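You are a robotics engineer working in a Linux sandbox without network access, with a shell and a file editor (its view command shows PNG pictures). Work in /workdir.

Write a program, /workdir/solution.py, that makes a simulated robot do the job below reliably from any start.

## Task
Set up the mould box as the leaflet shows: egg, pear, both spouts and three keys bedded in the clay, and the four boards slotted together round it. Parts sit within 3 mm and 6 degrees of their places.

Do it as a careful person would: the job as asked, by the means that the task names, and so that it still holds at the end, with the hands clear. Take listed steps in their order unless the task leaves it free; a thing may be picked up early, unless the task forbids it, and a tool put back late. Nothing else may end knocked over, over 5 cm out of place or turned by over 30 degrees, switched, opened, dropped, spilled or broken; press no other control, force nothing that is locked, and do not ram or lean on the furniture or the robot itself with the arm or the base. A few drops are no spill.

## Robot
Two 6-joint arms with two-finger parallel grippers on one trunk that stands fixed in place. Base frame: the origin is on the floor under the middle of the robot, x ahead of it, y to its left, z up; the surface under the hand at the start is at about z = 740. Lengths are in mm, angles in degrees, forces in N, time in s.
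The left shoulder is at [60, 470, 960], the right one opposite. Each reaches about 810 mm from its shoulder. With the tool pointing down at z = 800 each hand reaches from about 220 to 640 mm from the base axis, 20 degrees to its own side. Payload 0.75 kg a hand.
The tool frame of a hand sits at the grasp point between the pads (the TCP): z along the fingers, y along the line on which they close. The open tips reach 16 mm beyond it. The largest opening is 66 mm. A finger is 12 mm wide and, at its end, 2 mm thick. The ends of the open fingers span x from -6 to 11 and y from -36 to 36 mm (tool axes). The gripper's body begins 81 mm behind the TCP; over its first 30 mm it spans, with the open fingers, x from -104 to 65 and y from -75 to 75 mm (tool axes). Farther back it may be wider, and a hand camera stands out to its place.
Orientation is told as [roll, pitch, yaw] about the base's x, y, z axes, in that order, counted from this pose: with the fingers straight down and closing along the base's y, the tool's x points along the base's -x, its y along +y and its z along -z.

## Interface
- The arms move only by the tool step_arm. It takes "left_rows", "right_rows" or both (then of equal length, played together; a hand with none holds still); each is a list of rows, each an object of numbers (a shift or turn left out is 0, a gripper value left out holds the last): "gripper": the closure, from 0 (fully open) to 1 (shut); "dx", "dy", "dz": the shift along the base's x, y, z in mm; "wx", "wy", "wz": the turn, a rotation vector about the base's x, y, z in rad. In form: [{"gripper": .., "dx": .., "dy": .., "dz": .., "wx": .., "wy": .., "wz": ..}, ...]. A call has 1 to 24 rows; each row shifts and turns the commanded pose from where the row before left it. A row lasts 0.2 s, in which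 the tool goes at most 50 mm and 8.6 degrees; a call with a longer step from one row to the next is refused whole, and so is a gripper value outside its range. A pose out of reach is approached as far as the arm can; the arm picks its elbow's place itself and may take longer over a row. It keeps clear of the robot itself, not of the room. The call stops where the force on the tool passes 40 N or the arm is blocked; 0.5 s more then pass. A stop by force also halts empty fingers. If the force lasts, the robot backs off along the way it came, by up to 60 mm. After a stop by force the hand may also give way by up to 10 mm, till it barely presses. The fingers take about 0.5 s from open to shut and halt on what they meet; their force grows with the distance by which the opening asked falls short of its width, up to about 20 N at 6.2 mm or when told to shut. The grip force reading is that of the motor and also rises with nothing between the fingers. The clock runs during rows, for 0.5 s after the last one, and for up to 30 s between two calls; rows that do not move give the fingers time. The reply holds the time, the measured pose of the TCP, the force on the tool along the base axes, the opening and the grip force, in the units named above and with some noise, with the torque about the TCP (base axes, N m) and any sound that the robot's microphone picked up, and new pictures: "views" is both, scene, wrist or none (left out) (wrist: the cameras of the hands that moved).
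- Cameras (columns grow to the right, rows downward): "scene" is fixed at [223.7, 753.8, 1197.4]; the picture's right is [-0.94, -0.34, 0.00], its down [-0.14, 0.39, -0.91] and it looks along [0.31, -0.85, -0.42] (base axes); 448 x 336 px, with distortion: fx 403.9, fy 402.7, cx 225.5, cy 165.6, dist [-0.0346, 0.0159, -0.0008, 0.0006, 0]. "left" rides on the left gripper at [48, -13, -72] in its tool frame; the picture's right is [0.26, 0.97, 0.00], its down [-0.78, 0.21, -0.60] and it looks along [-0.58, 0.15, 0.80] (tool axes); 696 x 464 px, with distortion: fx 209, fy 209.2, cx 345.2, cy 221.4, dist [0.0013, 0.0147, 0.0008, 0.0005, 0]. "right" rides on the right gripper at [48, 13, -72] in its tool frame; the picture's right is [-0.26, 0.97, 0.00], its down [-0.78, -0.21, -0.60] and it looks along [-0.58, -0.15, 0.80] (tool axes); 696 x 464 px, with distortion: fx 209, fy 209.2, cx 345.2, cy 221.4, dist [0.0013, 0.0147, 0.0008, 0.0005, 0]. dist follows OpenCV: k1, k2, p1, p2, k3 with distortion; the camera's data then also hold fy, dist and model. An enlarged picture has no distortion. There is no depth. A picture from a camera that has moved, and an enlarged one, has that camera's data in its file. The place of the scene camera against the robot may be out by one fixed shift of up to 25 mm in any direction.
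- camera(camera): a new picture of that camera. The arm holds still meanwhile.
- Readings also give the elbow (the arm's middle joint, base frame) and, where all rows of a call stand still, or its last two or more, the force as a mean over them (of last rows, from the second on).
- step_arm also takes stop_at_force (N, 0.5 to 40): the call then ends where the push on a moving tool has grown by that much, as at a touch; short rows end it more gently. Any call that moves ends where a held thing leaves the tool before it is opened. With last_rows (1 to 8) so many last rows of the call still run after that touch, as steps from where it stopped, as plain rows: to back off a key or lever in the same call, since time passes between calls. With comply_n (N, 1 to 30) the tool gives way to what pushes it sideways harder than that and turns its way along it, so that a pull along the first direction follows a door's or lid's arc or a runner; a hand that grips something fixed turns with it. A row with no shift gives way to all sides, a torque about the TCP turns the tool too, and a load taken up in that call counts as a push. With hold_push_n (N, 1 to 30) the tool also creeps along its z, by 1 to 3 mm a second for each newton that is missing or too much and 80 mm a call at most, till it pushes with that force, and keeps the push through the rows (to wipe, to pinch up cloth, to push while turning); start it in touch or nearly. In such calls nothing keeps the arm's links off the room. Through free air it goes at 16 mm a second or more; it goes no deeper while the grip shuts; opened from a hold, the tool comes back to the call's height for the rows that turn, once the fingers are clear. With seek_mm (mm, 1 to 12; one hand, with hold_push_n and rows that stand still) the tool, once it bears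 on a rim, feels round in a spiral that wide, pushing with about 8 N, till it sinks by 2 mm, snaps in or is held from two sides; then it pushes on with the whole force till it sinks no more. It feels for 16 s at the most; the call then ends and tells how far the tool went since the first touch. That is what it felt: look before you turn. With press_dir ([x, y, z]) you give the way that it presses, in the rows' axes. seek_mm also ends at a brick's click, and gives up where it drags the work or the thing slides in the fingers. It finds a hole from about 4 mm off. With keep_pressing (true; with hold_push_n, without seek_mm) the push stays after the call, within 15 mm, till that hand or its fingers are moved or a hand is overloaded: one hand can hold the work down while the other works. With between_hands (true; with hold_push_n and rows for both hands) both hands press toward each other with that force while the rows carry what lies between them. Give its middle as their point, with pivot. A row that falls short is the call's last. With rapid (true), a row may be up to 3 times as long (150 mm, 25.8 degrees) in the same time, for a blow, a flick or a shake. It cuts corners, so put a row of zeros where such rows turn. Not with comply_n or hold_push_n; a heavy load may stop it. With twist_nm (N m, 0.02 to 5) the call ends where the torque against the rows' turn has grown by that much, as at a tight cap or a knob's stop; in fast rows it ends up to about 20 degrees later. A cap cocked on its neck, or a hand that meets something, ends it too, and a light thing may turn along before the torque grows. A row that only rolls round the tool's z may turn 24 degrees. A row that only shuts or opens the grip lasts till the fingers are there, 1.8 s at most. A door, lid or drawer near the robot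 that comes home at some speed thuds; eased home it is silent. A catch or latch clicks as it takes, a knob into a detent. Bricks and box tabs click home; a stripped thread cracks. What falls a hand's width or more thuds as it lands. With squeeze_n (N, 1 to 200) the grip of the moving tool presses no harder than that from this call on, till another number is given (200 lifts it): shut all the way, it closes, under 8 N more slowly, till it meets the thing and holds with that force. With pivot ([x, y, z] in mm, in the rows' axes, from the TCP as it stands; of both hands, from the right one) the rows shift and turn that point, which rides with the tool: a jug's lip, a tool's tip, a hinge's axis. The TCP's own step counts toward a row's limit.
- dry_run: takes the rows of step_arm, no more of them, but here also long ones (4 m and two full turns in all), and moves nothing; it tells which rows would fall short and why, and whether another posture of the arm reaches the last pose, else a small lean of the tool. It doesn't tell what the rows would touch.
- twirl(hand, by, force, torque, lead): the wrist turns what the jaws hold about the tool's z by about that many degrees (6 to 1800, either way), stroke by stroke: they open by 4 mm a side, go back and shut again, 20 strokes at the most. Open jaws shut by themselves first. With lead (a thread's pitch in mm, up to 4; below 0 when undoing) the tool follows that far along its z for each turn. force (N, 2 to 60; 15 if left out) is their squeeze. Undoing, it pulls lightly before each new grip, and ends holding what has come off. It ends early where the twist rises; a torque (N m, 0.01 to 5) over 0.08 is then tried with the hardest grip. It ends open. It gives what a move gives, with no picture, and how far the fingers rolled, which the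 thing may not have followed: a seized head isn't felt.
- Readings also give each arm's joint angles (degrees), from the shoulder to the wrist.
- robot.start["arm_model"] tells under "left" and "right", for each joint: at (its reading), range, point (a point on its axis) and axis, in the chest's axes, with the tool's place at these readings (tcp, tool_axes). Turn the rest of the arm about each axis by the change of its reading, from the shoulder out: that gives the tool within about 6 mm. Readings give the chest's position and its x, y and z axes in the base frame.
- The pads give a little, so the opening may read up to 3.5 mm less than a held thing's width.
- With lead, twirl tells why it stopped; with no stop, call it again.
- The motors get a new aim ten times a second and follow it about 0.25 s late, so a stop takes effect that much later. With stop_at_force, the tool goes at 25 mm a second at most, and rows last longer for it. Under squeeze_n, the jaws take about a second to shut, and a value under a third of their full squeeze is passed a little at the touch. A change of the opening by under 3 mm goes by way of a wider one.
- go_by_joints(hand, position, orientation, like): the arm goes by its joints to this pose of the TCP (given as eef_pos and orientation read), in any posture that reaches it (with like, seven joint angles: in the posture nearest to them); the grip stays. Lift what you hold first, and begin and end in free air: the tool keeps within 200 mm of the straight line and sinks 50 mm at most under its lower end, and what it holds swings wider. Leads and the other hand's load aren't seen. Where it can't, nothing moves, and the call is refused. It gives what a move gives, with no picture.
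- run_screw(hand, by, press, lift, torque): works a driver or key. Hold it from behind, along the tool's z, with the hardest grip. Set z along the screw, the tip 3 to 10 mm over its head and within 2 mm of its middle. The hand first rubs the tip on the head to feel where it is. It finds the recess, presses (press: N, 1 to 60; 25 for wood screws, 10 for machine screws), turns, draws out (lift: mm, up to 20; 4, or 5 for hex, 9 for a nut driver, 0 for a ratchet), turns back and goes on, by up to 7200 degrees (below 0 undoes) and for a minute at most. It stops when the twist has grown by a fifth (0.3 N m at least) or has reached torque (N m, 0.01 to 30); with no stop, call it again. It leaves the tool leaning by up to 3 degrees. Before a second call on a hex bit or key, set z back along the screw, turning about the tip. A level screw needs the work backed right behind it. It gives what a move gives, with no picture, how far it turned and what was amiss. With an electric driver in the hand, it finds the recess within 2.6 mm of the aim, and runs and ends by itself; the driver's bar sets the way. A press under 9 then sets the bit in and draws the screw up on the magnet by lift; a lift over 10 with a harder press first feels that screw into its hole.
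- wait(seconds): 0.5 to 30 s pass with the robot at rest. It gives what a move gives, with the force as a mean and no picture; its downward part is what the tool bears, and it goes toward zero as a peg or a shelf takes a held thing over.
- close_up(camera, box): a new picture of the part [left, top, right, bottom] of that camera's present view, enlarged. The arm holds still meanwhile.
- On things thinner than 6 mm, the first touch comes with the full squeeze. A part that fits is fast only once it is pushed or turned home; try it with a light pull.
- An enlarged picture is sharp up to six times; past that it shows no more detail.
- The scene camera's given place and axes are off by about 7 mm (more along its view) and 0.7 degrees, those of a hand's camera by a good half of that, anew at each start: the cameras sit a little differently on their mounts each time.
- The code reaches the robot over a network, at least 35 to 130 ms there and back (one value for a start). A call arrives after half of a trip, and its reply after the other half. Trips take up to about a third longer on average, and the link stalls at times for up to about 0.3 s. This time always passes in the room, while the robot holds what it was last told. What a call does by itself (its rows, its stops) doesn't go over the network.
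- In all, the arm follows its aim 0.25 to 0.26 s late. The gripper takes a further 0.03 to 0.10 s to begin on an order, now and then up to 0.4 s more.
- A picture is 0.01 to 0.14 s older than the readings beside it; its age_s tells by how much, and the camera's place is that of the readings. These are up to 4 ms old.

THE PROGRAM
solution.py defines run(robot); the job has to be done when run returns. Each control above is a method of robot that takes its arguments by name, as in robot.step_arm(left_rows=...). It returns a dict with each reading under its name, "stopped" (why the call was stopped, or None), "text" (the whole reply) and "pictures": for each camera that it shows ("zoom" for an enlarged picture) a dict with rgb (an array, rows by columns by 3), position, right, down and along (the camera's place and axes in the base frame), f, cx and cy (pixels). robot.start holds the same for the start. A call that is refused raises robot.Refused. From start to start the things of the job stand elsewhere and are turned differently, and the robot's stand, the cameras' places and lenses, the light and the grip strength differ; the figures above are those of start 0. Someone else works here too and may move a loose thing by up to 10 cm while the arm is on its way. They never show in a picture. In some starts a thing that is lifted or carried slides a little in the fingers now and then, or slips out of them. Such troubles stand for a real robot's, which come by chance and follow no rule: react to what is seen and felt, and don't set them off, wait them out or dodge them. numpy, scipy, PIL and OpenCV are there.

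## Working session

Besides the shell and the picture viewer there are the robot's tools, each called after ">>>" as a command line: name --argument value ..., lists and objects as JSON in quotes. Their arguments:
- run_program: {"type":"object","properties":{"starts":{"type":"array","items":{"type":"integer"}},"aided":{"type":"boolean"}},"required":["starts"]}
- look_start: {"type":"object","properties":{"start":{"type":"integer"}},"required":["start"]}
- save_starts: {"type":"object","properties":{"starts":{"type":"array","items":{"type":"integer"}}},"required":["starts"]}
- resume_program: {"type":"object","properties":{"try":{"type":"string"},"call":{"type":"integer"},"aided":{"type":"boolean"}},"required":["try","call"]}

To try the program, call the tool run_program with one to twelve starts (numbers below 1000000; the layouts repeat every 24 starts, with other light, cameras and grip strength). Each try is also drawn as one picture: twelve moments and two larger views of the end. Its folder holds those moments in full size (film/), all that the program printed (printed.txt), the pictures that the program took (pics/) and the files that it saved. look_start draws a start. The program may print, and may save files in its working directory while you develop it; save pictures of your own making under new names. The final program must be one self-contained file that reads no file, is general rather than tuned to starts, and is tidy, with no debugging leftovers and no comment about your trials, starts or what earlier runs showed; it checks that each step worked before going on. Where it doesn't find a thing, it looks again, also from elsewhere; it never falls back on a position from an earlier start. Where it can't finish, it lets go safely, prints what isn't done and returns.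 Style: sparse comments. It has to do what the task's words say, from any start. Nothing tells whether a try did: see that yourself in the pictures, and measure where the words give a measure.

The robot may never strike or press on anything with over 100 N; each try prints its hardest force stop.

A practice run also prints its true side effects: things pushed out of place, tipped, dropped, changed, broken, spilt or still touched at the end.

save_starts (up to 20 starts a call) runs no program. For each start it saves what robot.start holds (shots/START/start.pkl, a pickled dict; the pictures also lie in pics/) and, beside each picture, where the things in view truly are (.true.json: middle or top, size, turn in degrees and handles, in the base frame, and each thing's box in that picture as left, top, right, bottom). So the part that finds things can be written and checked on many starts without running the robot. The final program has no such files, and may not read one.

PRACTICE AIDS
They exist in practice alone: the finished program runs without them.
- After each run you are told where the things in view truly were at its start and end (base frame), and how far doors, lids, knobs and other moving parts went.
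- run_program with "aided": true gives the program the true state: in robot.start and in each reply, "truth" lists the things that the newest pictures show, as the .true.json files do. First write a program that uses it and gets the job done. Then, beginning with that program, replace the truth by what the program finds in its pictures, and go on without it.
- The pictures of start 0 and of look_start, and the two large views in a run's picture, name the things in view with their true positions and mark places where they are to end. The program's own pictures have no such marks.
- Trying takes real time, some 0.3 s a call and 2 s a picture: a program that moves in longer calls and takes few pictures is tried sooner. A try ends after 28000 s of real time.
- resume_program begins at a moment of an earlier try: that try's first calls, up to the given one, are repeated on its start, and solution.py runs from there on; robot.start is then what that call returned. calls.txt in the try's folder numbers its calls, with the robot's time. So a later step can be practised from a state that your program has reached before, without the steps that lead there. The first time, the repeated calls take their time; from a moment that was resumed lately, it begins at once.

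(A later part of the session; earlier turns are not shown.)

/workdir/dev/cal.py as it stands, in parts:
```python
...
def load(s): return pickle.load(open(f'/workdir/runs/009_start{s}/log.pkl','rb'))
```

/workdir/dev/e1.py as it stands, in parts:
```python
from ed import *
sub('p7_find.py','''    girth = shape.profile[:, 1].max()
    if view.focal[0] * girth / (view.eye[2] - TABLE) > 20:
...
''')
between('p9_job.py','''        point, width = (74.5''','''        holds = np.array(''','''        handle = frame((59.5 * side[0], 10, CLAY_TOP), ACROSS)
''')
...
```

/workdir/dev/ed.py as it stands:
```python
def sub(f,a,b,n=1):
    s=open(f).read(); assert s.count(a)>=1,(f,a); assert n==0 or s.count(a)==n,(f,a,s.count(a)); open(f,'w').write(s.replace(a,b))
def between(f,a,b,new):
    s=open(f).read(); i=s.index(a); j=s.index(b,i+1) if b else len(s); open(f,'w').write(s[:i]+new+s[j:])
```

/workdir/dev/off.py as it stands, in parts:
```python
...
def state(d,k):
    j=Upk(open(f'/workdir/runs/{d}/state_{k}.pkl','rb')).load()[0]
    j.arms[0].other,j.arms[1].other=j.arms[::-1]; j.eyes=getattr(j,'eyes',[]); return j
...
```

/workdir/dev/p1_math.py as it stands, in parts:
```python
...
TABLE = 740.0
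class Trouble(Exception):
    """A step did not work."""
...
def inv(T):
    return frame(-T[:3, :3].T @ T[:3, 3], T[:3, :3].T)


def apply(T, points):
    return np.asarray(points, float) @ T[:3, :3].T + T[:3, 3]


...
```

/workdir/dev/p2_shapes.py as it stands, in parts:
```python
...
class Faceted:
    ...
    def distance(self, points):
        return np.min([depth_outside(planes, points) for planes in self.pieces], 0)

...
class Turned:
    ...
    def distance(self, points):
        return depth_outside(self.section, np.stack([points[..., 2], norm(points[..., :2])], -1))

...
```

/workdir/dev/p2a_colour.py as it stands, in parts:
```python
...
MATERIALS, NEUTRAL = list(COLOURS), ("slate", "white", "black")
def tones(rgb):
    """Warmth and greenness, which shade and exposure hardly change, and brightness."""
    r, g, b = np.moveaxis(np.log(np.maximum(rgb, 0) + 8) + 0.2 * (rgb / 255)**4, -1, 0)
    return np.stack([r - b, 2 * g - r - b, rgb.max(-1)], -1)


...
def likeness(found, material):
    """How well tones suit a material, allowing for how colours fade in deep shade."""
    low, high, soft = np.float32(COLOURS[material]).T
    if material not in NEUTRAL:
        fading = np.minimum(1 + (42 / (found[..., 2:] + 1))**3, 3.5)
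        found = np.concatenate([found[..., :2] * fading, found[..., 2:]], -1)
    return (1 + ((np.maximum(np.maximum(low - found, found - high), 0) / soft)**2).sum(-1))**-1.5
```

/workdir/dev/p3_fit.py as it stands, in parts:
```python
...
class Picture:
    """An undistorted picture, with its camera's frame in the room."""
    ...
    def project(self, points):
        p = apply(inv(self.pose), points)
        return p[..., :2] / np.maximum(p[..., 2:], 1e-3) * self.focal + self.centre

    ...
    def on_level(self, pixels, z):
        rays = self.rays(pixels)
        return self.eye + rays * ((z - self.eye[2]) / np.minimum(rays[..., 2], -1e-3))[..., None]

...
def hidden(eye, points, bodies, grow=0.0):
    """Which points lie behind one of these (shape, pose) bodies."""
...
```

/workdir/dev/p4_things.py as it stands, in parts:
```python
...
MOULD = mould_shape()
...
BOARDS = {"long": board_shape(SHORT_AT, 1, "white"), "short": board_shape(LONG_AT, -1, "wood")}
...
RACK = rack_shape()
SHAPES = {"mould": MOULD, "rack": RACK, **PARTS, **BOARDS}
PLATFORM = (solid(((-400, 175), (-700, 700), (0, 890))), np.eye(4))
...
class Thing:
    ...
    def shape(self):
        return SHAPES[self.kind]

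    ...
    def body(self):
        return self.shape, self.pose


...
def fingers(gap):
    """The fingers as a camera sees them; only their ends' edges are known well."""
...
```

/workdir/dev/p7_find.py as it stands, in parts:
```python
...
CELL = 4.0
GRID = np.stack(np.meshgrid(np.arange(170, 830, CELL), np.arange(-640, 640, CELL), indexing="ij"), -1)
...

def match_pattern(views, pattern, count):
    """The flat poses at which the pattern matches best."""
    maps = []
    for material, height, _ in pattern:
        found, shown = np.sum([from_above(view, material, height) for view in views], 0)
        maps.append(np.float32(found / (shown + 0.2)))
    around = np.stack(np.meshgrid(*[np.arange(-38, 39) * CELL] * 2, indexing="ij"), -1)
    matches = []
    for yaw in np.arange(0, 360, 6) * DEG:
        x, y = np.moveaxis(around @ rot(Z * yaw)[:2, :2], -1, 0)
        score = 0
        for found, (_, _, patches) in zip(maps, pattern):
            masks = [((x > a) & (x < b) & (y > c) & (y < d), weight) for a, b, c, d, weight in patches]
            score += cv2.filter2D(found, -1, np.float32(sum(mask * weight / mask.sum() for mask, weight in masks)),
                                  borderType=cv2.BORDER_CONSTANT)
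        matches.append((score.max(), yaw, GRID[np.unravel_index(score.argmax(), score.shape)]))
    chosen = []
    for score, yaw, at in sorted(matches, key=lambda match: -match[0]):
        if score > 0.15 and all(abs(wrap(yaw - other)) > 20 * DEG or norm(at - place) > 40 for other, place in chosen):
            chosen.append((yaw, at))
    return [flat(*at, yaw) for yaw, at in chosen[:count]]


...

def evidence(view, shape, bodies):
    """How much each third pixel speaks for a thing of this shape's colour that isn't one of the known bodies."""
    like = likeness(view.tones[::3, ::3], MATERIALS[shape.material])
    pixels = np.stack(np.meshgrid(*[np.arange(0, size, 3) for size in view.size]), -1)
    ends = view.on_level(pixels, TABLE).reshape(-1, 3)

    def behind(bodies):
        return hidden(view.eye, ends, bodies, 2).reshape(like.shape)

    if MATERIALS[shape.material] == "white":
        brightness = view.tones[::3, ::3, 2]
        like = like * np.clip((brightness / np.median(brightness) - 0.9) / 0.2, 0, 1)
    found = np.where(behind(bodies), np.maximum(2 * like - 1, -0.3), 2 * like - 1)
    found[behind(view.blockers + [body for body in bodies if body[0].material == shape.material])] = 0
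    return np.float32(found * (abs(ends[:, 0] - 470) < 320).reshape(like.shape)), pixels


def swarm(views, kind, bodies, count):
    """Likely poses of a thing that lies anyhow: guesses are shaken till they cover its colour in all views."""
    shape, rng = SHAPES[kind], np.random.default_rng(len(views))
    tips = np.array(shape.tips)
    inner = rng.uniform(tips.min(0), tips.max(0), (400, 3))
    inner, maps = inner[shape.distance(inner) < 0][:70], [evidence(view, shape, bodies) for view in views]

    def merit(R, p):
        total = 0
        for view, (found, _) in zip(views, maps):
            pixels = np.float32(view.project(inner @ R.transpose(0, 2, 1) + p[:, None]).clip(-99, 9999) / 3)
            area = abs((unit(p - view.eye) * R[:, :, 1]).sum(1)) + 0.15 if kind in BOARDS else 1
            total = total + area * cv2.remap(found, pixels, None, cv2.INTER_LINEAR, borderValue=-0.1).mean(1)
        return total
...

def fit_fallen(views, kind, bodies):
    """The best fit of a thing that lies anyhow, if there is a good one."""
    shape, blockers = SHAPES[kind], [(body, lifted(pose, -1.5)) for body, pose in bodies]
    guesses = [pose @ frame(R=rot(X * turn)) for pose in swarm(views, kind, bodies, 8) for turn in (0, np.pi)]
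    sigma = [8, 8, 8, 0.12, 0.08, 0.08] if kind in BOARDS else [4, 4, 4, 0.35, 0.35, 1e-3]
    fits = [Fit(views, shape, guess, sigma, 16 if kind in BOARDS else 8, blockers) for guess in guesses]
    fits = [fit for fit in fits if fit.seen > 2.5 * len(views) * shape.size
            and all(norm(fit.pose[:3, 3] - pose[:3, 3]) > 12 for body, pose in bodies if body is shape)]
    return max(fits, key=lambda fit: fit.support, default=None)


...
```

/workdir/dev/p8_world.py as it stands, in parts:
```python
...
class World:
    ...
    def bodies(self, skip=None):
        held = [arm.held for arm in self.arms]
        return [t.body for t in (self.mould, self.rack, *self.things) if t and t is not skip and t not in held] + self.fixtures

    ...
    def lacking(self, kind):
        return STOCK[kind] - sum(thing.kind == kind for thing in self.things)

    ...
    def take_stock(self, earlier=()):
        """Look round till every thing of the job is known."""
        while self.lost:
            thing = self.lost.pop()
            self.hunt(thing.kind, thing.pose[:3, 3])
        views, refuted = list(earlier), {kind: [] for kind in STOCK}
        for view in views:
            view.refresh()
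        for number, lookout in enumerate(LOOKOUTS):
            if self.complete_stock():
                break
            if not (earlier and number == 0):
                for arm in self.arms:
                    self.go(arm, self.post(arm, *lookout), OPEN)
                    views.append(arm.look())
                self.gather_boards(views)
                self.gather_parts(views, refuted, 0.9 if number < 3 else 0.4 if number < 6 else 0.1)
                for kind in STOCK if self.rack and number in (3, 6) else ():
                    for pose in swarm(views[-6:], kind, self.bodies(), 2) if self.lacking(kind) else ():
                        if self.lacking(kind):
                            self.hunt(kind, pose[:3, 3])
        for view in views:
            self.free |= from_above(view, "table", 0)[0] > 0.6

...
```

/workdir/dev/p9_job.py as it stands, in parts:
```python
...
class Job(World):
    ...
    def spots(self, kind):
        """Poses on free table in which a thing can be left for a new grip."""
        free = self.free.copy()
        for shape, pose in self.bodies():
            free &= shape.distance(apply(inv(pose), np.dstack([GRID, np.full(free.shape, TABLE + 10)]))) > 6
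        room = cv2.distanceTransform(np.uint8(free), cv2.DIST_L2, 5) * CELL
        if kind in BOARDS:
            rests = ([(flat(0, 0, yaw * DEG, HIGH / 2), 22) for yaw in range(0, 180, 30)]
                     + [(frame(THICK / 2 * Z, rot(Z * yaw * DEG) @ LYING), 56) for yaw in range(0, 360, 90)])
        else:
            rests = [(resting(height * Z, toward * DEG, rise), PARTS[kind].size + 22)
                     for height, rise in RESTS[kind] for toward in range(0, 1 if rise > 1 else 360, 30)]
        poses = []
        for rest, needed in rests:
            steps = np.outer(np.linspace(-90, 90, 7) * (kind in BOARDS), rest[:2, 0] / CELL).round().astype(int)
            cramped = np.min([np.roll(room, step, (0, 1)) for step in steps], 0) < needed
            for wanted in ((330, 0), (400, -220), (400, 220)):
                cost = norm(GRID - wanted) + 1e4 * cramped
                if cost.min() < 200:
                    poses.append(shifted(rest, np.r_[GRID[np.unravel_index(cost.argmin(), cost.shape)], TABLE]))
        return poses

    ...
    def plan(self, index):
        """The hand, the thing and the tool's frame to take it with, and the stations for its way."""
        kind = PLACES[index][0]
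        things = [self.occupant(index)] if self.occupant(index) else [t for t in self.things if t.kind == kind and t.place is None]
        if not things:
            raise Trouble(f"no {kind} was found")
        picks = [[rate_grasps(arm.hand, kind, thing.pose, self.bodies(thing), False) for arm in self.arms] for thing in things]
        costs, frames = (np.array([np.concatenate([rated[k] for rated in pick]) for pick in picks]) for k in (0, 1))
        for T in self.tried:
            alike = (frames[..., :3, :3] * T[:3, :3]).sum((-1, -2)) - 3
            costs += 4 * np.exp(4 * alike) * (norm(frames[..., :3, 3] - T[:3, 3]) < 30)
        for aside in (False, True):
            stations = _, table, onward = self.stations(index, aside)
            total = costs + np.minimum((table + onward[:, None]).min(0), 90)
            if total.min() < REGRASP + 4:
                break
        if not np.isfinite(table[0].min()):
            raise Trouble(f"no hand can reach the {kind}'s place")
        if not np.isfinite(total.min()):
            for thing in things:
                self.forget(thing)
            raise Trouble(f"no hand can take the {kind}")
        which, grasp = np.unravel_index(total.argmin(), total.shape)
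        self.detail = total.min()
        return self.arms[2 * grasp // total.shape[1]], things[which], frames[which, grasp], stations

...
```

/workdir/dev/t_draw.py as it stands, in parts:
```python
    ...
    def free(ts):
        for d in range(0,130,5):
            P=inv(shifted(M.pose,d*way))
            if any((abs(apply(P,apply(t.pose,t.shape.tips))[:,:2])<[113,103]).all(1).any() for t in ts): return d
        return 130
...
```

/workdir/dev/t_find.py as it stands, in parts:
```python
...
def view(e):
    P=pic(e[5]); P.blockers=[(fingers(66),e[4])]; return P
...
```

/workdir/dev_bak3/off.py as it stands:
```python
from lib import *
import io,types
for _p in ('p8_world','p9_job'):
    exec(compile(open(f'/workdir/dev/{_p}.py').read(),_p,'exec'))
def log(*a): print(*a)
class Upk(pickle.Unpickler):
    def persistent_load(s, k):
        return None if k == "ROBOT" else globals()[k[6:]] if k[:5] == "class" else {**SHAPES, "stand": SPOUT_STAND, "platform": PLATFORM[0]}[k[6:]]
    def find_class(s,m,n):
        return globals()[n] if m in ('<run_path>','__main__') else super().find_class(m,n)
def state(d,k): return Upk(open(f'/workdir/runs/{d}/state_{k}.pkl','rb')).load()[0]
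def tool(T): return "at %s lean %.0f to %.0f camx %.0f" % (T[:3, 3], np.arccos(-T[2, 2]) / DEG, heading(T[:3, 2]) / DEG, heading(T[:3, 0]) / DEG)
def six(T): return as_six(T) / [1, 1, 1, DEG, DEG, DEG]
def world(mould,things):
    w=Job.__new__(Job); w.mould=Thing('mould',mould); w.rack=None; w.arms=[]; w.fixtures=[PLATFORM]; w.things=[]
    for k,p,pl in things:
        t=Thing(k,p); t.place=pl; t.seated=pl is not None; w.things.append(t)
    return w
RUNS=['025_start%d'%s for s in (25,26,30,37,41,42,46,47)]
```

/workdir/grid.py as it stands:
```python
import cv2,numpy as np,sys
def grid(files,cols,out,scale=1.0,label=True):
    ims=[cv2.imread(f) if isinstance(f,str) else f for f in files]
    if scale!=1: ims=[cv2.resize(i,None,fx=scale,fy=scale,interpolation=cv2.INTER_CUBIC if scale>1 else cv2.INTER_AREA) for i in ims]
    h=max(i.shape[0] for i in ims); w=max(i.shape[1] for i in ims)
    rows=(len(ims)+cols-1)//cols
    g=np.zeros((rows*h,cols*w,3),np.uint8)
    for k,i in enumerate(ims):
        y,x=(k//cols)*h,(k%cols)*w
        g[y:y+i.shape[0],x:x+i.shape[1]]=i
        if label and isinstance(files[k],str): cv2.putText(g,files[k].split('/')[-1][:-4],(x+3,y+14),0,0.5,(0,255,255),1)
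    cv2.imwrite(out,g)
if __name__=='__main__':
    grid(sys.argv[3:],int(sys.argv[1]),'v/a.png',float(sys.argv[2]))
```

View /workdir/runs/029_start37/film.png

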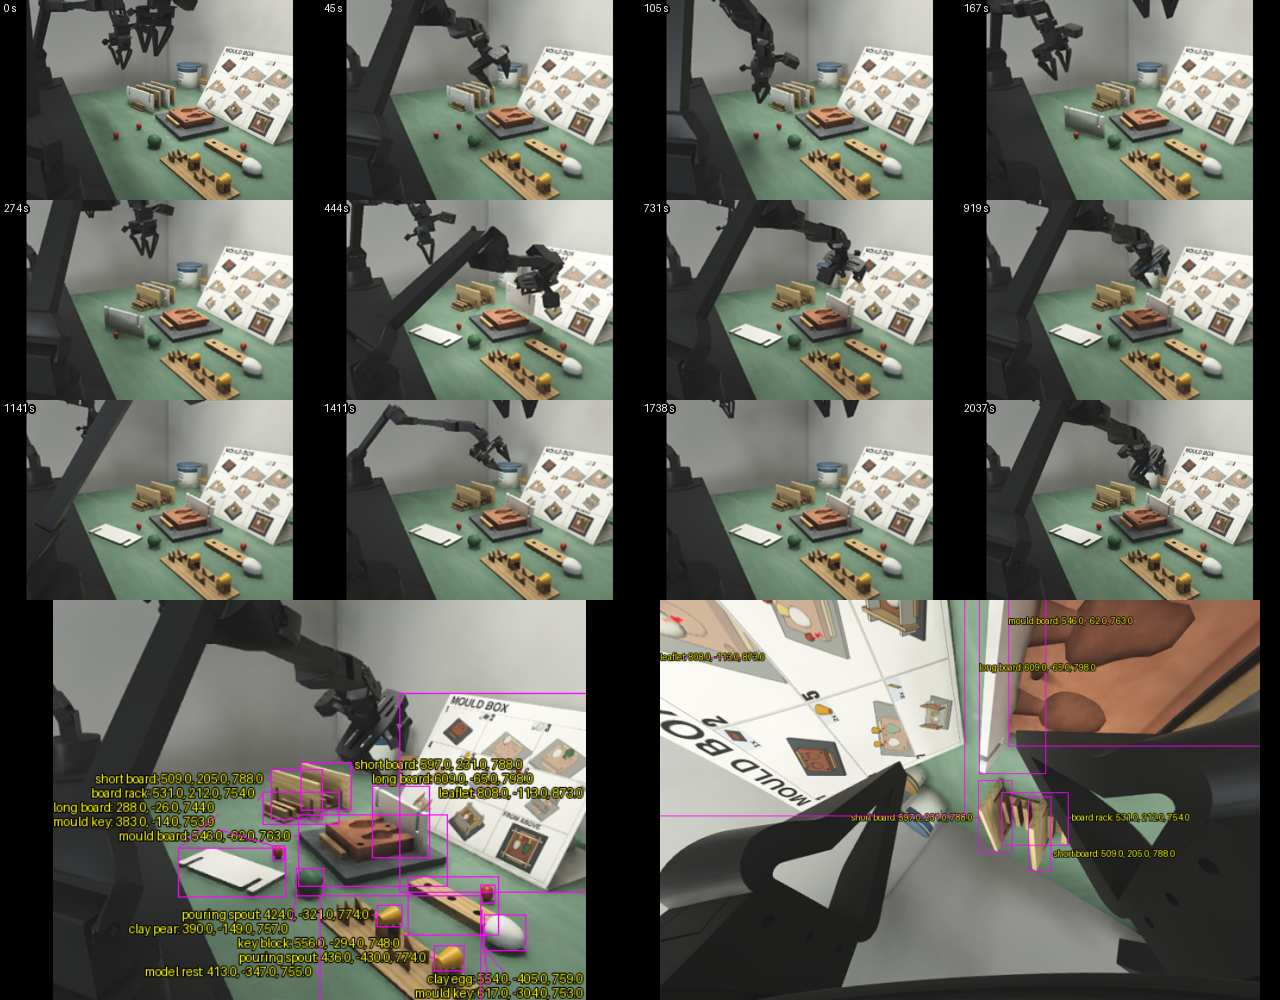

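```bash
cd /workdir; ls runs/029_start37/*hunt* | head -8; python3 grid.py 3 0.6 runs/029_start37/o092_hunt*.jpg runs/029_start41/o249_hunt*.jpg runs/029_start41/o157_hunt*.jpg runs/029_start41/o231_hunt0.jpg; sed -n 238,250p runs/029_start41/calls.txt | cut -c1-260; cat dev/off.py; cat dev/p4_things.py
```

```text
runs/029_start37/hunts.pkl
runs/029_start37/o088_hunt0.jpg
runs/029_start37/o088_hunt1.jpg
runs/029_start37/o092_hunt0.jpg
runs/029_start37/o092_hunt1.jpg
runs/029_start37/o092_hunt2.jpg
runs/029_start37/o113_hunt0.jpg
runs/029_start37/o113_hunt1.jpg
238 461.8 s step_arm
239 461.9 s camera
240 467.9 s step_arm
241 471.2 s step_arm
242 471.9 s go_by_joints
243 472.0 s close_up
244 474.1 s step_arm
245 474.1 s close_up
246 482.1 s step_arm
247 486.5 s step_arm
248 487.3 s go_by_joints
249 487.3 s close_up
250 498.5 s step_arm
from lib import *
import io,types
def hunted(*a): pass
for _p in ('p8_world','p9_job'):
    exec(compile(open(f'/workdir/dev/{_p}.py').read(),_p,'exec'))
def log(*a): print(*a)
class Upk(pickle.Unpickler):
    def persistent_load(s, k):
        return None if k == "ROBOT" else globals()[k[6:]] if k[:5] == "class" else {**SHAPES, "stand": SPOUT_STAND, "platform": PLATFORM[0]}[k[6:]]
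    def find_class(s,m,n):
        return globals()[n] if m in ('<run_path>','__main__') else super().find_class(m,n)
def state(d,k):
    j=Upk(open(f'/workdir/runs/{d}/state_{k}.pkl','rb')).load()[0]
    j.arms[0].other,j.arms[1].other=j.arms[::-1]; j.eyes=getattr(j,'eyes',[]); return j
def tool(T): return "at %s lean %.0f to %.0f camx %.0f" % (T[:3, 3], np.arccos(-T[2, 2]) / DEG, heading(T[:3, 2]) / DEG, heading(T[:3, 0]) / DEG)
def six(T): return as_six(T) / [1, 1, 1, DEG, DEG, DEG]
def world(mould,things):
    w=Job.__new__(Job); w.mould=Thing('mould',mould); w.rack=None; w.arms=[]; w.fixtures=[PLATFORM]; w.things=[]
    for k,p,pl in things:
        t=Thing(k,p); t.place=pl; t.seated=pl is not None; w.things.append(t)
    return w
RUNS=['025_start%d'%s for s in (25,26,30,37,41,42,46,47)]


# ------------------------------------------------------- the things of the job

SLATE_TOP, BATTEN_TOP, CLAY_TOP = 18.0, 34.0, 46.0
CLAY_X, CLAY_Y = 68.0, 58.0
KEY_HOLES = ((0, 44), (54, -44), (-54, -44))
EGG_BED = ((30, 8), (24.3, 16.2), (18, 19.9), (10, 21), (2.5, 20.3), (-5, 18.9), (-12.5, 15.9), (-19, 10.9), (-24, 5))
PEAR_BED = ((30, 8), (25.3, 17.6), (18.5, 21.7), (10, 21.9), (2, 19.2), (-5.5, 15.2), (-13.5, 11.8), (-21.5, 10.4), (-28, 5.6))


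def rectangle(x0, x1, y0, y1):
    return [(x0, y0), (x1, y0), (x1, y1), (x0, y1)]


def block(shape, x, y, z, material, spacing=4.0):
    shape.prism(rectangle(*x, *y), (X, Y, Z), *z, material, spacing)
    shape.piece(corners(x, y, z))


def mould_shape():
    """Origin on the table; the spouts' grooves open toward +y."""
    shape = Faceted()
    block(shape, (-110, 110), (-100, 100), (0, SLATE_TOP), "slate", 7)
    for y in ((68.5, 80.5), (-80.5, -68.5)):
        block(shape, (-50, 50), y, (SLATE_TOP, BATTEN_TOP), "wood")
    plan = [(-CLAY_X, -CLAY_Y), (CLAY_X, -CLAY_Y)] + [(x, CLAY_Y) for x in (CLAY_X, 44, 16, -16, -44, -CLAY_X)]
    shape.prism(plan, (X, Y, Z), SLATE_TOP, CLAY_TOP, "clay", skip=lambda p: p[2] > 40 and abs(abs(p[0]) - 30) < 1)
    shape.piece(corners((-CLAY_X, CLAY_X), (-CLAY_Y, CLAY_Y), (SLATE_TOP, CLAY_TOP)))
    for x, bed in ((-30, EGG_BED), (30, PEAR_BED)):
        side = [(CLAY_Y, 14), *bed]
        shape.hollow([(x - r, y) for y, r in side] + [(x + r, y) for y, r in side[::-1]], CLAY_TOP, "clay")
    for x, y in KEY_HOLES:
        shape.hollow([(x + 6.1 * np.cos(t), y + 6.1 * np.sin(t)) for t in np.linspace(0, 2 * np.pi, 15)], CLAY_TOP, "clay")
    return shape


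MOULD = mould_shape()

# Small parts turn about z, which runs to the blunt end, the spout's wide end or the key's dome.
PARTS = {
    "egg": Turned([(-26, 0), (-26, 4), (-22, 10), (-15.5, 15), (-8, 17.9), (-0.5, 19.5), (7, 20), (14.8, 18.9),
                   (21.2, 15.2), (26.1, 7), (26.1, 0)], "white"),
    "pear": Turned([(-28, 0), (-27.9, 4.7), (-22.5, 9.3), (-14.5, 10.8), (-9, 12.4), (-5, 14.9), (1, 18.3), (9, 21),
                    (17.4, 20.7), (21.1, 19), (24.2, 16.5), (28.1, 7), (28.1, 0)], "green", cuts=(-14.5, -9, -5)),
    "spout": Turned([(-13.6, 0), (-13.6, 7.15), (13.6, 13.15), (13.6, 0)], "yellow"),
    "key": Turned([(-13.1, 0), (-13.1, 4.5), (-11.8, 5.7), (-3.11, 5.7), (-3.1, 9.6), (4, 9.5), (8, 8.2), (11.2, 5.2), (13, 1.8), (13.1, 0)],
                  "red", cuts=(-3.11,)),
}
THICK, HIGH = 9.0, 80.0
LONG_AT, SHORT_AT, SLOT, TAB = 63.25, 73.25, 5.5, 15.25


def board_shape(slot, up, material):
    """Origin in the middle, x along it and z up. Beyond each slot is a tab."""
    shape, half = Faceted(), slot + SLOT + TAB
    notch = [(SLOT + 1.5, 40), (SLOT, 37), (SLOT, -0.5), (-SLOT, -0.5), (-SLOT, 37), (-SLOT - 1.5, 40)]
    plan = [(-half, -40), (half, -40), (half, 40), *[(s * slot + x, z) for s in (1, -1) for x, z in notch], (-half, 40)]
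    shape.prism([(up * x, up * z) for x, z in plan], (X, Z, Y), -THICK / 2, THICK / 2, material)
    for x, z in (((-half, half), (-40, -0.5)), ((SLOT - slot, slot - SLOT), (-0.5, 40)),
                 ((slot + SLOT, half), (-0.5, 40)), ((-half, -slot - SLOT), (-0.5, 40))):
        shape.piece(corners(x, (-THICK / 2, THICK / 2), up * np.array(z)))
    shape.stress, shape.half, shape.up = 1.7 * X, half, up
    return shape


def solid(*boxes):
    shape = Faceted()
    for box in boxes:
        shape.piece(corners(*box))
    return shape


def rack_shape():
    shape = solid(((-40, 40), (-90, 90), (0, 8)), ((-40, 40), (-84.3, 84.3), (8, 28)))
    ribs = [pose[1, 3] + side * 10.3 for _, pose in RACKED[::-1] for side in (1, -1)]
    comb = [(y + dy, z) for y in ribs for dy, z in ((5, 8), (5, 28), (-5, 28), (-5, 8))]
    shape.prism([(-90, 0), (90, 0), (90, 8), *comb, (-90, 8)], (Y, Z, X), -40, 40, "wood")
    shape.rows = [row for row in shape.rows if abs(row[0]) > 39.9 or abs(row[1]) > 84]
    return shape


BOARDS = {"long": board_shape(SHORT_AT, 1, "white"), "short": board_shape(LONG_AT, -1, "wood")}
RACKED = [(kind, frame((0, y, 48))) for kind, y in (("long", -69), ("short", -23), ("long", 23), ("short", 69))]
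RACK = rack_shape()
SHAPES = {"mould": MOULD, "rack": RACK, **PARTS, **BOARDS}
PLATFORM = (solid(((-400, 175), (-700, 700), (0, 890))), np.eye(4))

LYING, ACROSS = rot(-X * np.pi / 2), rot(Z * np.pi / 2)
# The leaflet's order, in the mould's frame.
PLACES = [("egg", frame((-30, 3, CLAY_TOP), LYING)), ("pear", frame((30, 1, CLAY_TOP), LYING)),
          *[("spout", frame((x, 44, CLAY_TOP), LYING)) for x in (-30, 30)],
          *[("key", frame((x, y, CLAY_TOP + 4))) for x, y in KEY_HOLES],
          *[("long", frame((0, y, SLATE_TOP + HIGH / 2))) for y in (LONG_AT, -LONG_AT)],
          *[("short", frame((x, 0, SLATE_TOP + HIGH / 2), ACROSS)) for x in (SHORT_AT, -SHORT_AT)]]
# How a small part rests on a flat top: the height of its middle, and its axis' rise.
RESTS = {"egg": [(19, 17 * DEG)], "pear": [(17, 20 * DEG)], "spout": [(9.8, 12 * DEG)], "key": [(13, 90 * DEG), (9.5, 0)]}
SPOUT_HIGH = 34.0
SPOUT_STAND = solid(((-14, 14), (-14, 14), (0, 29)), ((-50, 50), (-70, 70), (0, 22)))


def resting(point, toward, rise):
    return frame(point, rot(Z * toward) @ rot(Y * (np.pi / 2 - rise)))


class Thing:
    def __init__(self, kind, pose, slot=None):
        self.kind, self.pose, self.slot = kind, pose, slot
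        self.place, self.seated, self.proven, self.doubted = None, None, False, False

    @property
    def shape(self):
        return SHAPES[self.kind]

    @property
    def body(self):
        return self.shape, self.pose


# ----------------------------------------------------------------- the gripper

OPEN, TIP, PAD_X = 66.0, 16.0, 2.8
# A finger's sections: z, x from and to, and its inner and outer y beyond half the opening.
FINGER = np.array([(TIP, -2.3, 7.9, 0, 1.5), (-14.6, -13.2, 13.7, 3, 15.5), (-40, -29, 28, 3, 28), (-68, -29, 28, 3, 28)])
HOUSING = (((-25, 25), (-75, 75), (-92, -68)), ((-116, -60), (-30, 30), (-130, -88)),
           ((40, 65), (-34, 34), (-84, -62)), ((-45, 45), (-45, 45), (-200, -92)))
LENS = np.array([48.0, 0, -72])


def finger_section(z, gap, side):
    x0, x1, inner, outer = (np.interp(-z, -FINGER[:, 0], column) for column in FINGER.T[1:])
    return corners((x0, x1), side * (0.51 * gap + np.array([inner, outer])), [z])


@functools.cache
def fingers(gap):
    """The fingers as a camera sees them; only their ends' edges are known well."""
    shape = Faceted()
    for side in (-1, 1):
        sections = [finger_section(z, gap, side) for z in FINGER[:, 0]]
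        shape.convex(np.concatenate(sections[:2]), "black", 1.9)
        shape.piece(np.concatenate(sections[1:]))
    shape.rows = [row for row in shape.rows if row[2] > FINGER[1, 0] + 0.1]
    return shape


def with_margin(points, margin):
    return np.c_[points, np.broadcast_to(margin, len(points))]


@functools.cache
def finger_points(gap):
    sections = [finger_section(z, gap, side) for z in (16, 11, 5, -2, -10, -20, -30, -42) for side in (-1, 1)]
    points = np.concatenate([np.r_[s, (s[:2] + s[2:]) / 2] for s in sections])
    return with_margin(points, 0.06 * (TIP - points[:, 2]))


def housing_points():
    points = []
    for box in HOUSING:
        grid = corners(*(np.linspace(a, b, int(np.ceil((b - a) / 24)) + 1) for a, b in box))
        points.append(grid[(np.isclose(grid, [a for a, _ in box]) | np.isclose(grid, [b for _, b in box])).sum(1) >= 2])
    return with_margin(np.concatenate(points), 8.0)


HOUSING_POINTS = housing_points()
FOREARM_SHAPE = solid(((-40, 40), (-40, 40), (-30, FOREARM + 30)))
HOUSING_SHAPE = solid(*HOUSING)
```

View /workdir/v/a.png

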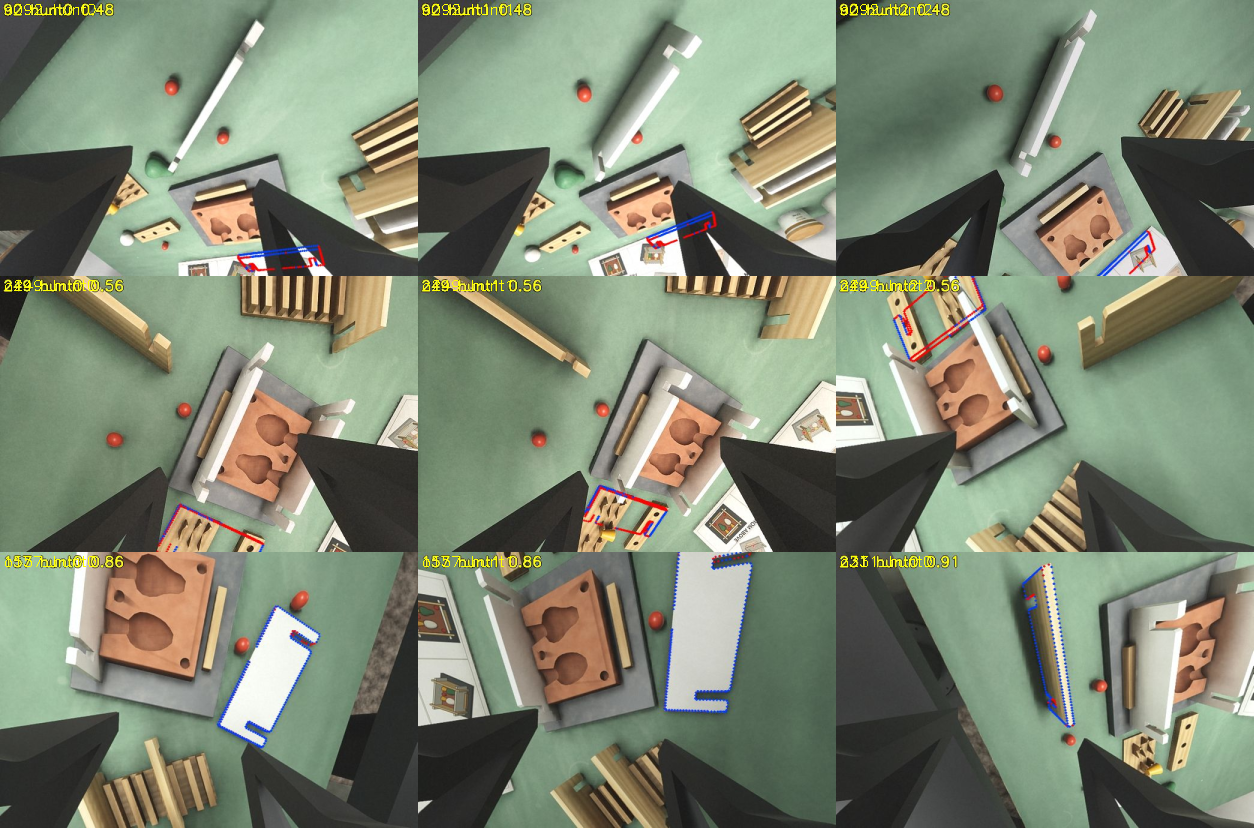

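```bash
cd /workdir; cat dev/p2a_colour.py dev/p3_fit.py
```

```text
# ------------------------------------------------------------------ colours

# For warmth, greenness and brightness: from, to, and how softly the range ends.
COLOURS = {
    "clay": ((0.36, 0.85, 0.1), (-0.3, -0.02, 0.05), (30, 999, 12)),
    "wood": ((0.27, 0.72, 0.08), (0.02, 0.28, 0.05), (35, 999, 12)),
    "slate": ((-0.09, 0.09, 0.06), (-0.12, 0.07, 0.06), (45, 999, 15)),
    "white": ((-0.13, 0.17, 0.06), (-0.08, 0.15, 0.06), (85, 999, 20)),
    "red": ((0.6, 9, 0.15), (-9, -0.42, 0.08), (35, 999, 12)),
    "yellow": ((0.88, 9, 0.12), (0.32, 9, 0.08), (45, 999, 15)),
    "green": ((-0.18, 0.2, 0.1), (0.54, 9, 0.07), (22, 999, 10)),
    "table": ((-0.08, 0.1, 0.06), (0.22, 0.43, 0.05), (35, 999, 12)),
    "black": ((-0.2, 0.25, 0.1), (-0.2, 0.14, 0.08), (0, 85, 25)),
}
MATERIALS, NEUTRAL = list(COLOURS), ("slate", "white", "black")


def tones(rgb):
    """Warmth and greenness, which shade and exposure hardly change, and brightness."""
    r, g, b = np.moveaxis(np.log(np.maximum(rgb, 0) + 8) + 0.2 * (rgb / 255)**4, -1, 0)
    return np.stack([r - b, 2 * g - r - b, rgb.max(-1)], -1)


def colour_cast(rgb):
    """A camera's cast, from the green table top in its picture."""
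    found = tones(cv2.blur(np.float32(rgb), (5, 5))[::3, ::3].reshape(-1, 3))
    table = found[(found[:, 1] > 0.22) & (found[:, 1] < 0.5) & (abs(found[:, 0]) < 0.3) & (found[:, 2] > 70)]
    if len(table) < 300:
        return np.zeros(3)
    return np.array([np.median(table[:, 0]), 0.7 * (np.percentile(table[:, 1], 70) - 0.36), 0])


def likeness(found, material):
    """How well tones suit a material, allowing for how colours fade in deep shade."""
    low, high, soft = np.float32(COLOURS[material]).T
    if material not in NEUTRAL:
        fading = np.minimum(1 + (42 / (found[..., 2:] + 1))**3, 3.5)
        found = np.concatenate([found[..., :2] * fading, found[..., 2:]], -1)
    return (1 + ((np.maximum(np.maximum(low - found, found - high), 0) / soft)**2).sum(-1))**-1.5


# ---------------------------------------------------------- picture fitting

class Picture:
    """An undistorted picture, with its camera's frame in the room."""

    def __init__(self, data, pose, cast):
        rgb = np.ascontiguousarray(data["rgb"], np.uint8)
        self.focal = np.array([data["f"], data.get("fy", data["f"])], float)
        self.centre = np.array([data["cx"], data["cy"]], float)
        if data.get("dist") is not None:
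            K = np.array([[self.focal[0], 0, self.centre[0]], [0, self.focal[1], self.centre[1]], [0, 0, 1]])
            maps = cv2.initUndistortRectifyMap(K, np.array(data["dist"], float), None, K, rgb.shape[1::-1], cv2.CV_32FC1)
            rgb = cv2.remap(rgb, *maps, cv2.INTER_CUBIC, borderMode=cv2.BORDER_REPLICATE)
        self.rgb, self.pose, self.size = rgb.astype(np.float32), pose, np.array(rgb.shape[1::-1])
        self.cast, self.blurred, self.blockers = cast, {}, []

    @property
    def eye(self):
        return self.pose[:3, 3]

    def project(self, points):
        p = apply(inv(self.pose), points)
        return p[..., :2] / np.maximum(p[..., 2:], 1e-3) * self.focal + self.centre

    def rays(self, pixels):
        xy = (np.asarray(pixels, float) - self.centre) / self.focal
        return unit(np.concatenate([xy, np.ones_like(xy[..., :1])], -1)) @ self.pose[:3, :3].T

    def on_level(self, pixels, z):
        rays = self.rays(pixels)
        return self.eye + rays * ((z - self.eye[2]) / np.minimum(rays[..., 2], -1e-3))[..., None]

    def inside(self, pixels, margin=2):
        return ((pixels >= margin) & (pixels < self.size - margin)).all(-1)

    def colours(self, pixels, blur=0.7):
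        blur = round(blur * 2) / 2 if blur > 1 else 0.7
        if blur not in self.blurred:
            self.blurred[blur] = cv2.GaussianBlur(self.rgb, (0, 0), blur)
        pixels = np.clip(pixels, -1e4, 1e4).astype(np.float32)
        grid = pixels if pixels.ndim == 3 else pixels[:, None]
        found = cv2.remap(self.blurred[blur], grid, None, cv2.INTER_LINEAR, borderMode=cv2.BORDER_REPLICATE)
        return found.reshape(pixels.shape[:-1] + (3,))

    def likeness(self, pixels, material):
        return likeness(tones(self.colours(pixels)) - self.cast, material)

    def tones(self):
        return tones(cv2.GaussianBlur(self.rgb, (0, 0), 1.0)) - self.cast


def hidden(eye, points, bodies, grow=0.0):
    """Which points lie behind one of these (shape, pose) bodies."""
    covered = np.zeros(len(points), bool)
    for shape, pose in bodies:
        back = inv(pose)
        start, rays = apply(back, eye), (points - eye) @ back[:3, :3].T
        for planes in shape.pieces:
            gap = -(planes[:, :3] @ start + planes[:, 3] - grow)
            rate = rays @ planes[:, :3].T
            t = gap / np.where(abs(rate) < 1e-9, 1e-9, rate)
            enter, leave = np.where(rate < 0, t, 0).max(1), np.where(rate >= 0, t, 1).min(1)
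            covered |= enter < leave
    return covered


class Edges:
    """A body's visible outline points, each with the picture's best edges across it."""

    SPAN, KEEP = 16, 4

    def __init__(self, picture, shape, pose, reach, blockers):
        points, normals, material, kind, length = shape.outline(apply(inv(pose), picture.eye))
        points, normals = apply(pose, points), normals @ pose[:3, :3].T
        pixels = picture.project(points)
        keep = picture.inside(pixels, 4) & (apply(inv(picture.pose), points)[:, 2] > 15)
        keep &= ~hidden(picture.eye, points, [(shape, pose)], -0.35)
        keep &= ~hidden(picture.eye, points - 1.2 * unit(points - picture.eye), [*blockers, *picture.blockers], 0.4)
        self.points, self.normals, self.length = points[keep], normals[keep], length[keep]
        self.material, self.kind, self.count = material[keep], kind[keep], int(keep.sum())
        if self.count >= 6:
            self.search(picture, reach)

    def search(self, picture, reach):
        self.pixel = 0.5 / norm(picture.project(self.points + 0.5 * self.normals) - picture.project(self.points))
        self.step = np.maximum(self.pixel * 0.8, reach / (self.SPAN - 4))
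        offsets = np.arange(-self.SPAN, self.SPAN + 1) * self.step[:, None]
        line = self.points[:, None] + offsets[..., None] * self.normals[:, None]
        side = np.cross(self.normals, unit(self.points - picture.eye))[:, None] * self.step[:, None, None]
        blur = 0.45 * float(np.median(self.step / self.pixel))
        colours = sum(picture.colours(picture.project(line + k * side), blur) for k in (-1, 0, 1)) / 3
        match, found = np.zeros(colours.shape[:2]), tones(colours) - picture.cast
        level = colours[:, 1:-1].mean(-1)
        rise = np.hypot(norm(colours[:, 2:] - colours[:, :-2]) / (level + 50),
                        0.6 * norm(found[:, 2:, :2] - found[:, :-2, :2]) * level / (level + 20))
        for index in np.unique(self.material):
            match[self.material == index] = likeness(found[self.material == index], MATERIALS[index])
        before, here, after = rise[:, 1:-3], rise[:, 2:-2], rise[:, 3:-1]
        inner, outer = match[:, :-6], match[:, 6:]
        darker = colours[:, :-6].sum(-1) < colours[:, 6:].sum(-1)
        kind = self.kind[:, None]
        border = inner / (inner + 0.1) * (1 - 0.85 * outer / np.maximum(inner, outer))
        fitting = np.where(kind == BORDER, border,
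                           np.where(kind == CREASE, 0.6 * np.sqrt(inner * outer), outer * np.where(darker, 1, 0.3)))
        score = here**2 / (here**2 + 0.06**2) * fitting * ((here > before) & (here >= after))
        score *= picture.inside(picture.project(line[:, 3:-3]))
        where = offsets[:, 3:-3] + self.step[:, None] * np.clip(
            0.5 * (before - after) / np.minimum(before - 2 * here + after, -1e-6), -0.5, 0.5)
        best = np.argsort(-score, 1)[:, :self.KEEP]
        self.score, self.offset = np.take_along_axis(score, best, 1), np.take_along_axis(where, best, 1)


class Fit:
    """A body's pose fitted to the edges in pictures.

    The guess is taken as right within sigma (three shifts, three turns) in the frame `about`."""

    def __init__(self, pictures, shape, guess, sigma, reach, blockers=(), about=None):
        about = guess if about is None else about
        sigma = np.array(sigma, float)
        self.pose, self.support, self.seen, self.shift = guess, 0.0, 0.0, np.zeros(6)
        self.covariance, self.stress = np.diag(sigma**2), guess[:3, :3] @ shape.stress
        first = True
        for reach in [reach * 0.4**k for k in range(5) if reach * 0.4**k > 2] + [1.5]:
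            found = [e for e in (Edges(p, shape, self.pose, reach, blockers) for p in pictures) if e.count >= 6]
            if not found:
                self.support = self.seen = 0.0
                return
            self.solve(found, about @ nudge(self.shift), sigma, reach, first)
            self.pose, first = about @ nudge(self.shift) @ inv(about) @ guess, False

    def solve(self, found, about, sigma, reach, first):
        points, normals, length, pixel, score, offset = (np.concatenate([getattr(e, name) for e in found])
                                                         for name in ("points", "normals", "length", "pixel", "score", "offset"))
        normals = normals @ about[:3, :3]
        J = np.c_[normals, np.cross(apply(inv(about), points), normals)]
        floor = np.hypot(0.7 * pixel, 0.2)
        weight = np.minimum(length / np.maximum(6 * pixel, 3), 1)
        steps = np.zeros((1, 6))
        if first and reach > 4:
            steps = np.r_[steps, np.random.default_rng(0).normal(size=(23, 6)) * sigma]
            steps /= np.maximum(1, abs(steps @ J.T).mean(1) / (0.4 * reach))[:, None]
        for width in np.r_[np.geomspace(0.35, 0.07, 8), 0.07, 0.07] * reach:
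            width = np.maximum(width, floor)
            miss = offset - (steps @ J.T)[..., None]
            near = score * np.exp(-0.5 * (miss / width[:, None])**2)
            total = near.sum(-1)
            trust = weight / width**2 / (total + 0.05)
            H = np.einsum("sn,ni,nj->sij", trust * total, J, J, optimize=True) + np.diag(sigma**-2)
            pull = (trust * (near * miss).sum(-1)) @ J - (steps + self.shift) / sigma**2
            steps = steps + np.linalg.solve(H, pull[..., None])[..., 0]
        merit = np.log(total + 0.1) @ weight - 0.5 * (((steps + self.shift) / sigma)**2).sum(1)
        best = merit.argmax()
        self.shift, self.covariance = self.shift + steps[best], np.linalg.inv(H[best])
        good = ((abs(miss[best]) < 2 * floor[:, None]) * score).max(1)
        self.seen = length.sum()
        self.support = np.average(np.minimum(good / 0.3, 1), weights=length * (1 + (normals @ (self.stress @ about[:3, :3]))**2))
        self.detail = (points, good, np.take_along_axis(miss[best], near[best].argmax(1)[:, None], 1)[:, 0], found)
```

```bash
cd /workdir/dev; cat > /tmp/e.py <<'EOF'
from ed import *
between('p7_find.py','def evidence(','def swarm(','''def evidence(view, shape, bodies, bare):
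    """How much each third pixel speaks for a thing of this shape's colour that wasn't there before."""
    material = MATERIALS[shape.material]
    like = likeness(view.tones[::3, ::3], material)
    pixels = np.stack(np.meshgrid(*[np.arange(0, size, 3) for size in view.size]), -1)

    def behind(bodies, grow):
        return hidden(view.eye, view.on_level(pixels, TABLE).reshape(-1, 3), bodies, grow).reshape(like.shape)

    def over(cells, height):
        at = (view.on_level(pixels, TABLE + height)[..., :2] - GRID[0, 0]).clip(-1e4, 1e4) / CELL
        return cv2.remap(cells, np.float32(at[..., ::-1]), None, cv2.INTER_NEAREST) > 0

    if material == "white":
        brightness = view.tones[::3, ::3, 2]
        like = like * np.clip((brightness / np.median(brightness) - 0.7) / 0.3, 0, 1)
    cells = np.uint8(bare | covered(bodies, 14))
    if material != "wood":
        cells = cv2.morphologyEx(cells, cv2.MORPH_CLOSE, np.ones((35, 35)), borderValue=0)
    cells = cv2.erode(cells, np.ones((5, 5)))
    found = np.where(behind(bodies, 2), np.maximum(2 * like - 1, -0.3), 2 * like - 1)
    found = np.where(over(cells, 0) & over(cells, 16) & over(cells, 32), found, np.minimum(found, 0))
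    found[behind(view.blockers, 2) | behind([body for body in bodies if body[0].material == shape.material or body[0] is PLATFORM[0]], 4)] = 0
    return np.float32(found), pixels


''')
sub('p7_find.py','def swarm(views, kind, bodies, count):','def swarm(views, kind, bodies, bare, count):')
sub('p7_find.py','[evidence(view, shape, bodies) for view in views]','[evidence(view, shape, bodies, bare) for view in views]')
sub('p7_find.py','def fit_fallen(views, kind, bodies):','def fit_fallen(views, kind, bodies, bare):')
sub('p7_find.py','swarm(views, kind, bodies, 8)','swarm(views, kind, bodies, bare, 8)')
sub('p7_find.py','def match_pattern(','''def covered(bodies, margin):
    """The cells under or beside these bodies."""
    points = np.dstack([GRID, np.full(GRID.shape[:2], TABLE + 10)])
    return np.any([shape.distance(apply(inv(pose), points)) < margin for shape, pose in bodies], 0)


def match_pattern(''')
between('p9_job.py','        free = self.free.copy()','        if kind in BOARDS:\n            rests','''        room = cv2.distanceTransform(np.uint8(self.free & ~covered(self.bodies(), 6)), cv2.DIST_L2, 5) * CELL
''')
sub('p9_job.py','''        if not things:
            raise Trouble(f"no {kind} was found")''','''        if self.lacking(kind):
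            raise Trouble(f"a {kind} was not found")''')
EOF
PYTHONPATH=. python3 /tmp/e.py; cat ed.py; grep -n "material" p2_shapes.py | head -20; cat > t_hunt.py <<'EOF'
from off import *
import sys,time
def views_of(vs):
    out=[]
    for png,focal,centre,pose,cast,gap,tl in vs:
        P=Picture({'rgb':cv2.imdecode(png,1),'f':focal[0],'fy':focal[1],'cx':centre[0],'cy':centre[1]},pose,cast)
        P.blockers=[(fingers(gap),tl)]; out.append(P)
    return out
def bodies_of(j,mould,rack,things):
    return [(MOULD,mould)]+([(RACK,rack)] if rack is not None else [])+[(SHAPES[k],p) for k,p,_ in things]+j.fixtures
def draw(v,kind,bodies,free,fits,text):
    im=v.rgb[...,::-1].clip(0,255).astype('u1').copy()
    e=cv2.resize(evidence(v,SHAPES[kind],bodies,free)[0],im.shape[1::-1],interpolation=0)
    im[e>0.2]=im[e>0.2]*0.5+np.array([128,0,128]); im[e==0]//=2
    for f in fits:
        if f is not None and hasattr(f,'detail'):
            for uv,g in zip(v.project(f.detail[0]),f.detail[1]):
                if abs(uv).max()<3000: cv2.circle(im,(int(uv[0]),int(uv[1])),2,(255,60,0) if g>.2 else (0,0,255),-1)
    cv2.putText(im,text,(5,24),0,.8,(0,255,255),2); return im
if __name__=='__main__':
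    ims=[]
    for arg in sys.argv[1:]:
        d,ns=arg.split(':'); j=state(d,'a'); H=pickle.load(open(f'/workdir/runs/{d}/hunts.pkl','rb'))
        for kind,n,vs,mould,rack,things,truth,mt,*_ in H:
            if ns and str(n) not in ns.split(','): continue
            V=views_of(vs); B=bodies_of(j,mould,rack,things); t=time.time()
            f=fit_fallen(V,kind,B,j.free)
            print(d,n,kind,len(V),f and (round(f.support,2),round(f.seen),f.pose[:3,3].round(1),f.pose[:3,1].round(2),f.pose[:3,2].round(2)),[(t['centre'],t['tilt']) for t in truth or []],round(time.time()-t,1))
            for i,v in enumerate(V[-2:]):
                name=f'/tmp/h_{len(ims):02d}.jpg'; cv2.imwrite(name,draw(v,kind,B,j.free,[f],f'{d[4:]} {n} {f.support if f else 0:.2f}')); ims.append(name)
    os.system('cd /workdir; python3 grid.py 4 0.45 '+' '.join(ims))
EOF
PYTHONPATH=. python3 t_hunt.py 029_start37:88,92,115 029_start41:88,157,231,245,249,327
```

```text
def sub(f,a,b,n=1):
    s=open(f).read(); assert s.count(a)>=1,(f,a); assert n==0 or s.count(a)==n,(f,a,s.count(a)); open(f,'w').write(s.replace(a,b))
def between(f,a,b,new):
    s=open(f).read(); i=s.index(a); j=s.index(b,i+1) if b else len(s); open(f,'w').write(s[:i]+new+s[j:])
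35:        self.rows, self.pieces, self.tips, self.material = [], [], [], None
37:    def edge(self, a, b, face, other, material, spacing=4.0, rim=False):
40:            self.rows.append(np.r_[p, unit(b - a), face, other, MATERIALS.index(material), rim, spacing])
46:    def prism(self, polygon, axes, low, high, material, spacing=4.0, skip=lambda p: False):
48:        (u, v, w), self.material = axes, MATERIALS.index(material)
54:                    self.edge(a + level * w, b + level * w, cap, sides[i], material, spacing)
56:                self.edge(a + low * w, a + high * w, sides[i - 1], sides[i], material, spacing)
58:    def convex(self, points, material, spacing=4.0):
65:                self.edge(*ends, planes[i, :3], planes[j, :3], material, spacing)
67:    def hollow(self, path, level, material, spacing=3.0):
71:            self.edge(a, b, Z, unit(np.cross(Z, b - a)), material, spacing, rim=True)
121:    def __init__(self, profile, material, cuts=()):
122:        self.profile, self.material = np.array(profile, float), MATERIALS.index(material)
158:        return points, normals, np.full(len(points), self.material), np.full(len(points), BORDER), 6.0 / crowdTraceback (most recent call last):
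  File "/workdir/dev/t_hunt.py", line 1, in <module>
    from off import *
  File "/workdir/dev/off.py", line 1, in <module>
    from lib import *
  File "/workdir/dev/lib.py", line 3, in <module>
    exec(compile(open(f'/workdir/dev/{_p}.py').read(),_p,'exec'))
    ~~~~^^^^^^^^^^^^^^^^^^^^^^^^^^^^^^^^^^^^^^^^^^^^^^^^^^^^^^^^^
  File "p1_math", line 6, in <module>
    np.set_printoptions(precision=2,suppress=True,linewidth=170)
    ^^^^^^^^^^
ModuleNotFoundError: No module named 'cv2'
```

```bash
cd /workdir/dev; echo $PYTHONPATH; python3 t_hunt.py 029_start37:88,92,115 029_start41:88,157,231,245,249,327
```

```text
029_start37 88 long 2 (np.float64(0.8), 1223, array([323.7,  -3.9, 782.7]), array([-0.87, -0.49, -0.01]), array([-0.01, -0.  ,  1.  ])) [([327.0, -7.0, 780.0], 0), ([554.0, 218.0, 788.0], 0)] 4.3
029_start37 92 long 3 (np.float64(0.8), 1950, array([323.3,  -4.1, 782.3]), array([0.87, 0.49, 0.  ]), array([-0.  , -0.01,  1.  ])) [([327.0, -7.0, 780.0], 0), ([554.0, 218.0, 788.0], 0)] 7.0
029_start37 115 long 3 (np.float64(0.44), 965, array([ 694.5, -166.8,  829.8]), array([0.97, 0.05, 0.26]), array([ 0.06, -1.  , -0.04])) [([327.0, -7.0, 780.0], 0), ([554.0, 218.0, 788.0], 0)] 8.0
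029_start41 88 long 2 (np.float64(0.87), 1436, array([406.4, 117.5, 788.6]), array([ 0.87,  0.5 , -0.06]), array([0.01, 0.11, 0.99])) [([400.0, 115.0, 789.0], 6), ([501.0, 175.0, 788.0], 0)] 5.0
029_start41 157 long 2 (np.float64(0.87), 1485, array([357.8, -38.5, 746.9]), array([ 0.02, -0.  , -1.  ]), array([-0.97,  0.22, -0.02])) [([351.0, -43.0, 744.0], 90), ([588.0, -71.0, 798.0], 0)] 5.5
029_start41 231 short 2 (np.float64(0.89), 974, array([329.2,  -1.6, 782.9]), array([ 1.  , -0.01,  0.  ]), array([-0.  ,  0.01,  1.  ])) [([323.0, -4.0, 780.0], 0), ([541.0, 198.0, 788.0], 0)] 4.4
029_start41 245 short 2 (np.float64(0.47), 497, array([ 463. , -244.6,  767.5]), array([-0.23, -0.36, -0.9 ]), array([-0.01, -0.93,  0.37])) [([282.0, -27.0, 780.0], 180), ([541.0, 198.0, 788.0], 0)] 4.0
029_start41 249 short 3 (np.float64(0.46), 939, array([ 502.5, -268.3,  751.3]), array([-0.13, -0.16, -0.98]), array([ 0.99, -0.06, -0.12])) [([282.0, -27.0, 780.0], 180), ([541.0, 198.0, 788.0], 0)] 5.2
029_start41 327 short 3 (np.float64(0.52), 955, array([ 502.3, -350.3,  748. ]), array([-0.18, -0.01,  0.98]), array([ 0.98, -0.01,  0.18])) [([277.0, -79.0, 744.0], 90), ([528.0, -148.0, 798.0], 1)] 4.8
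```

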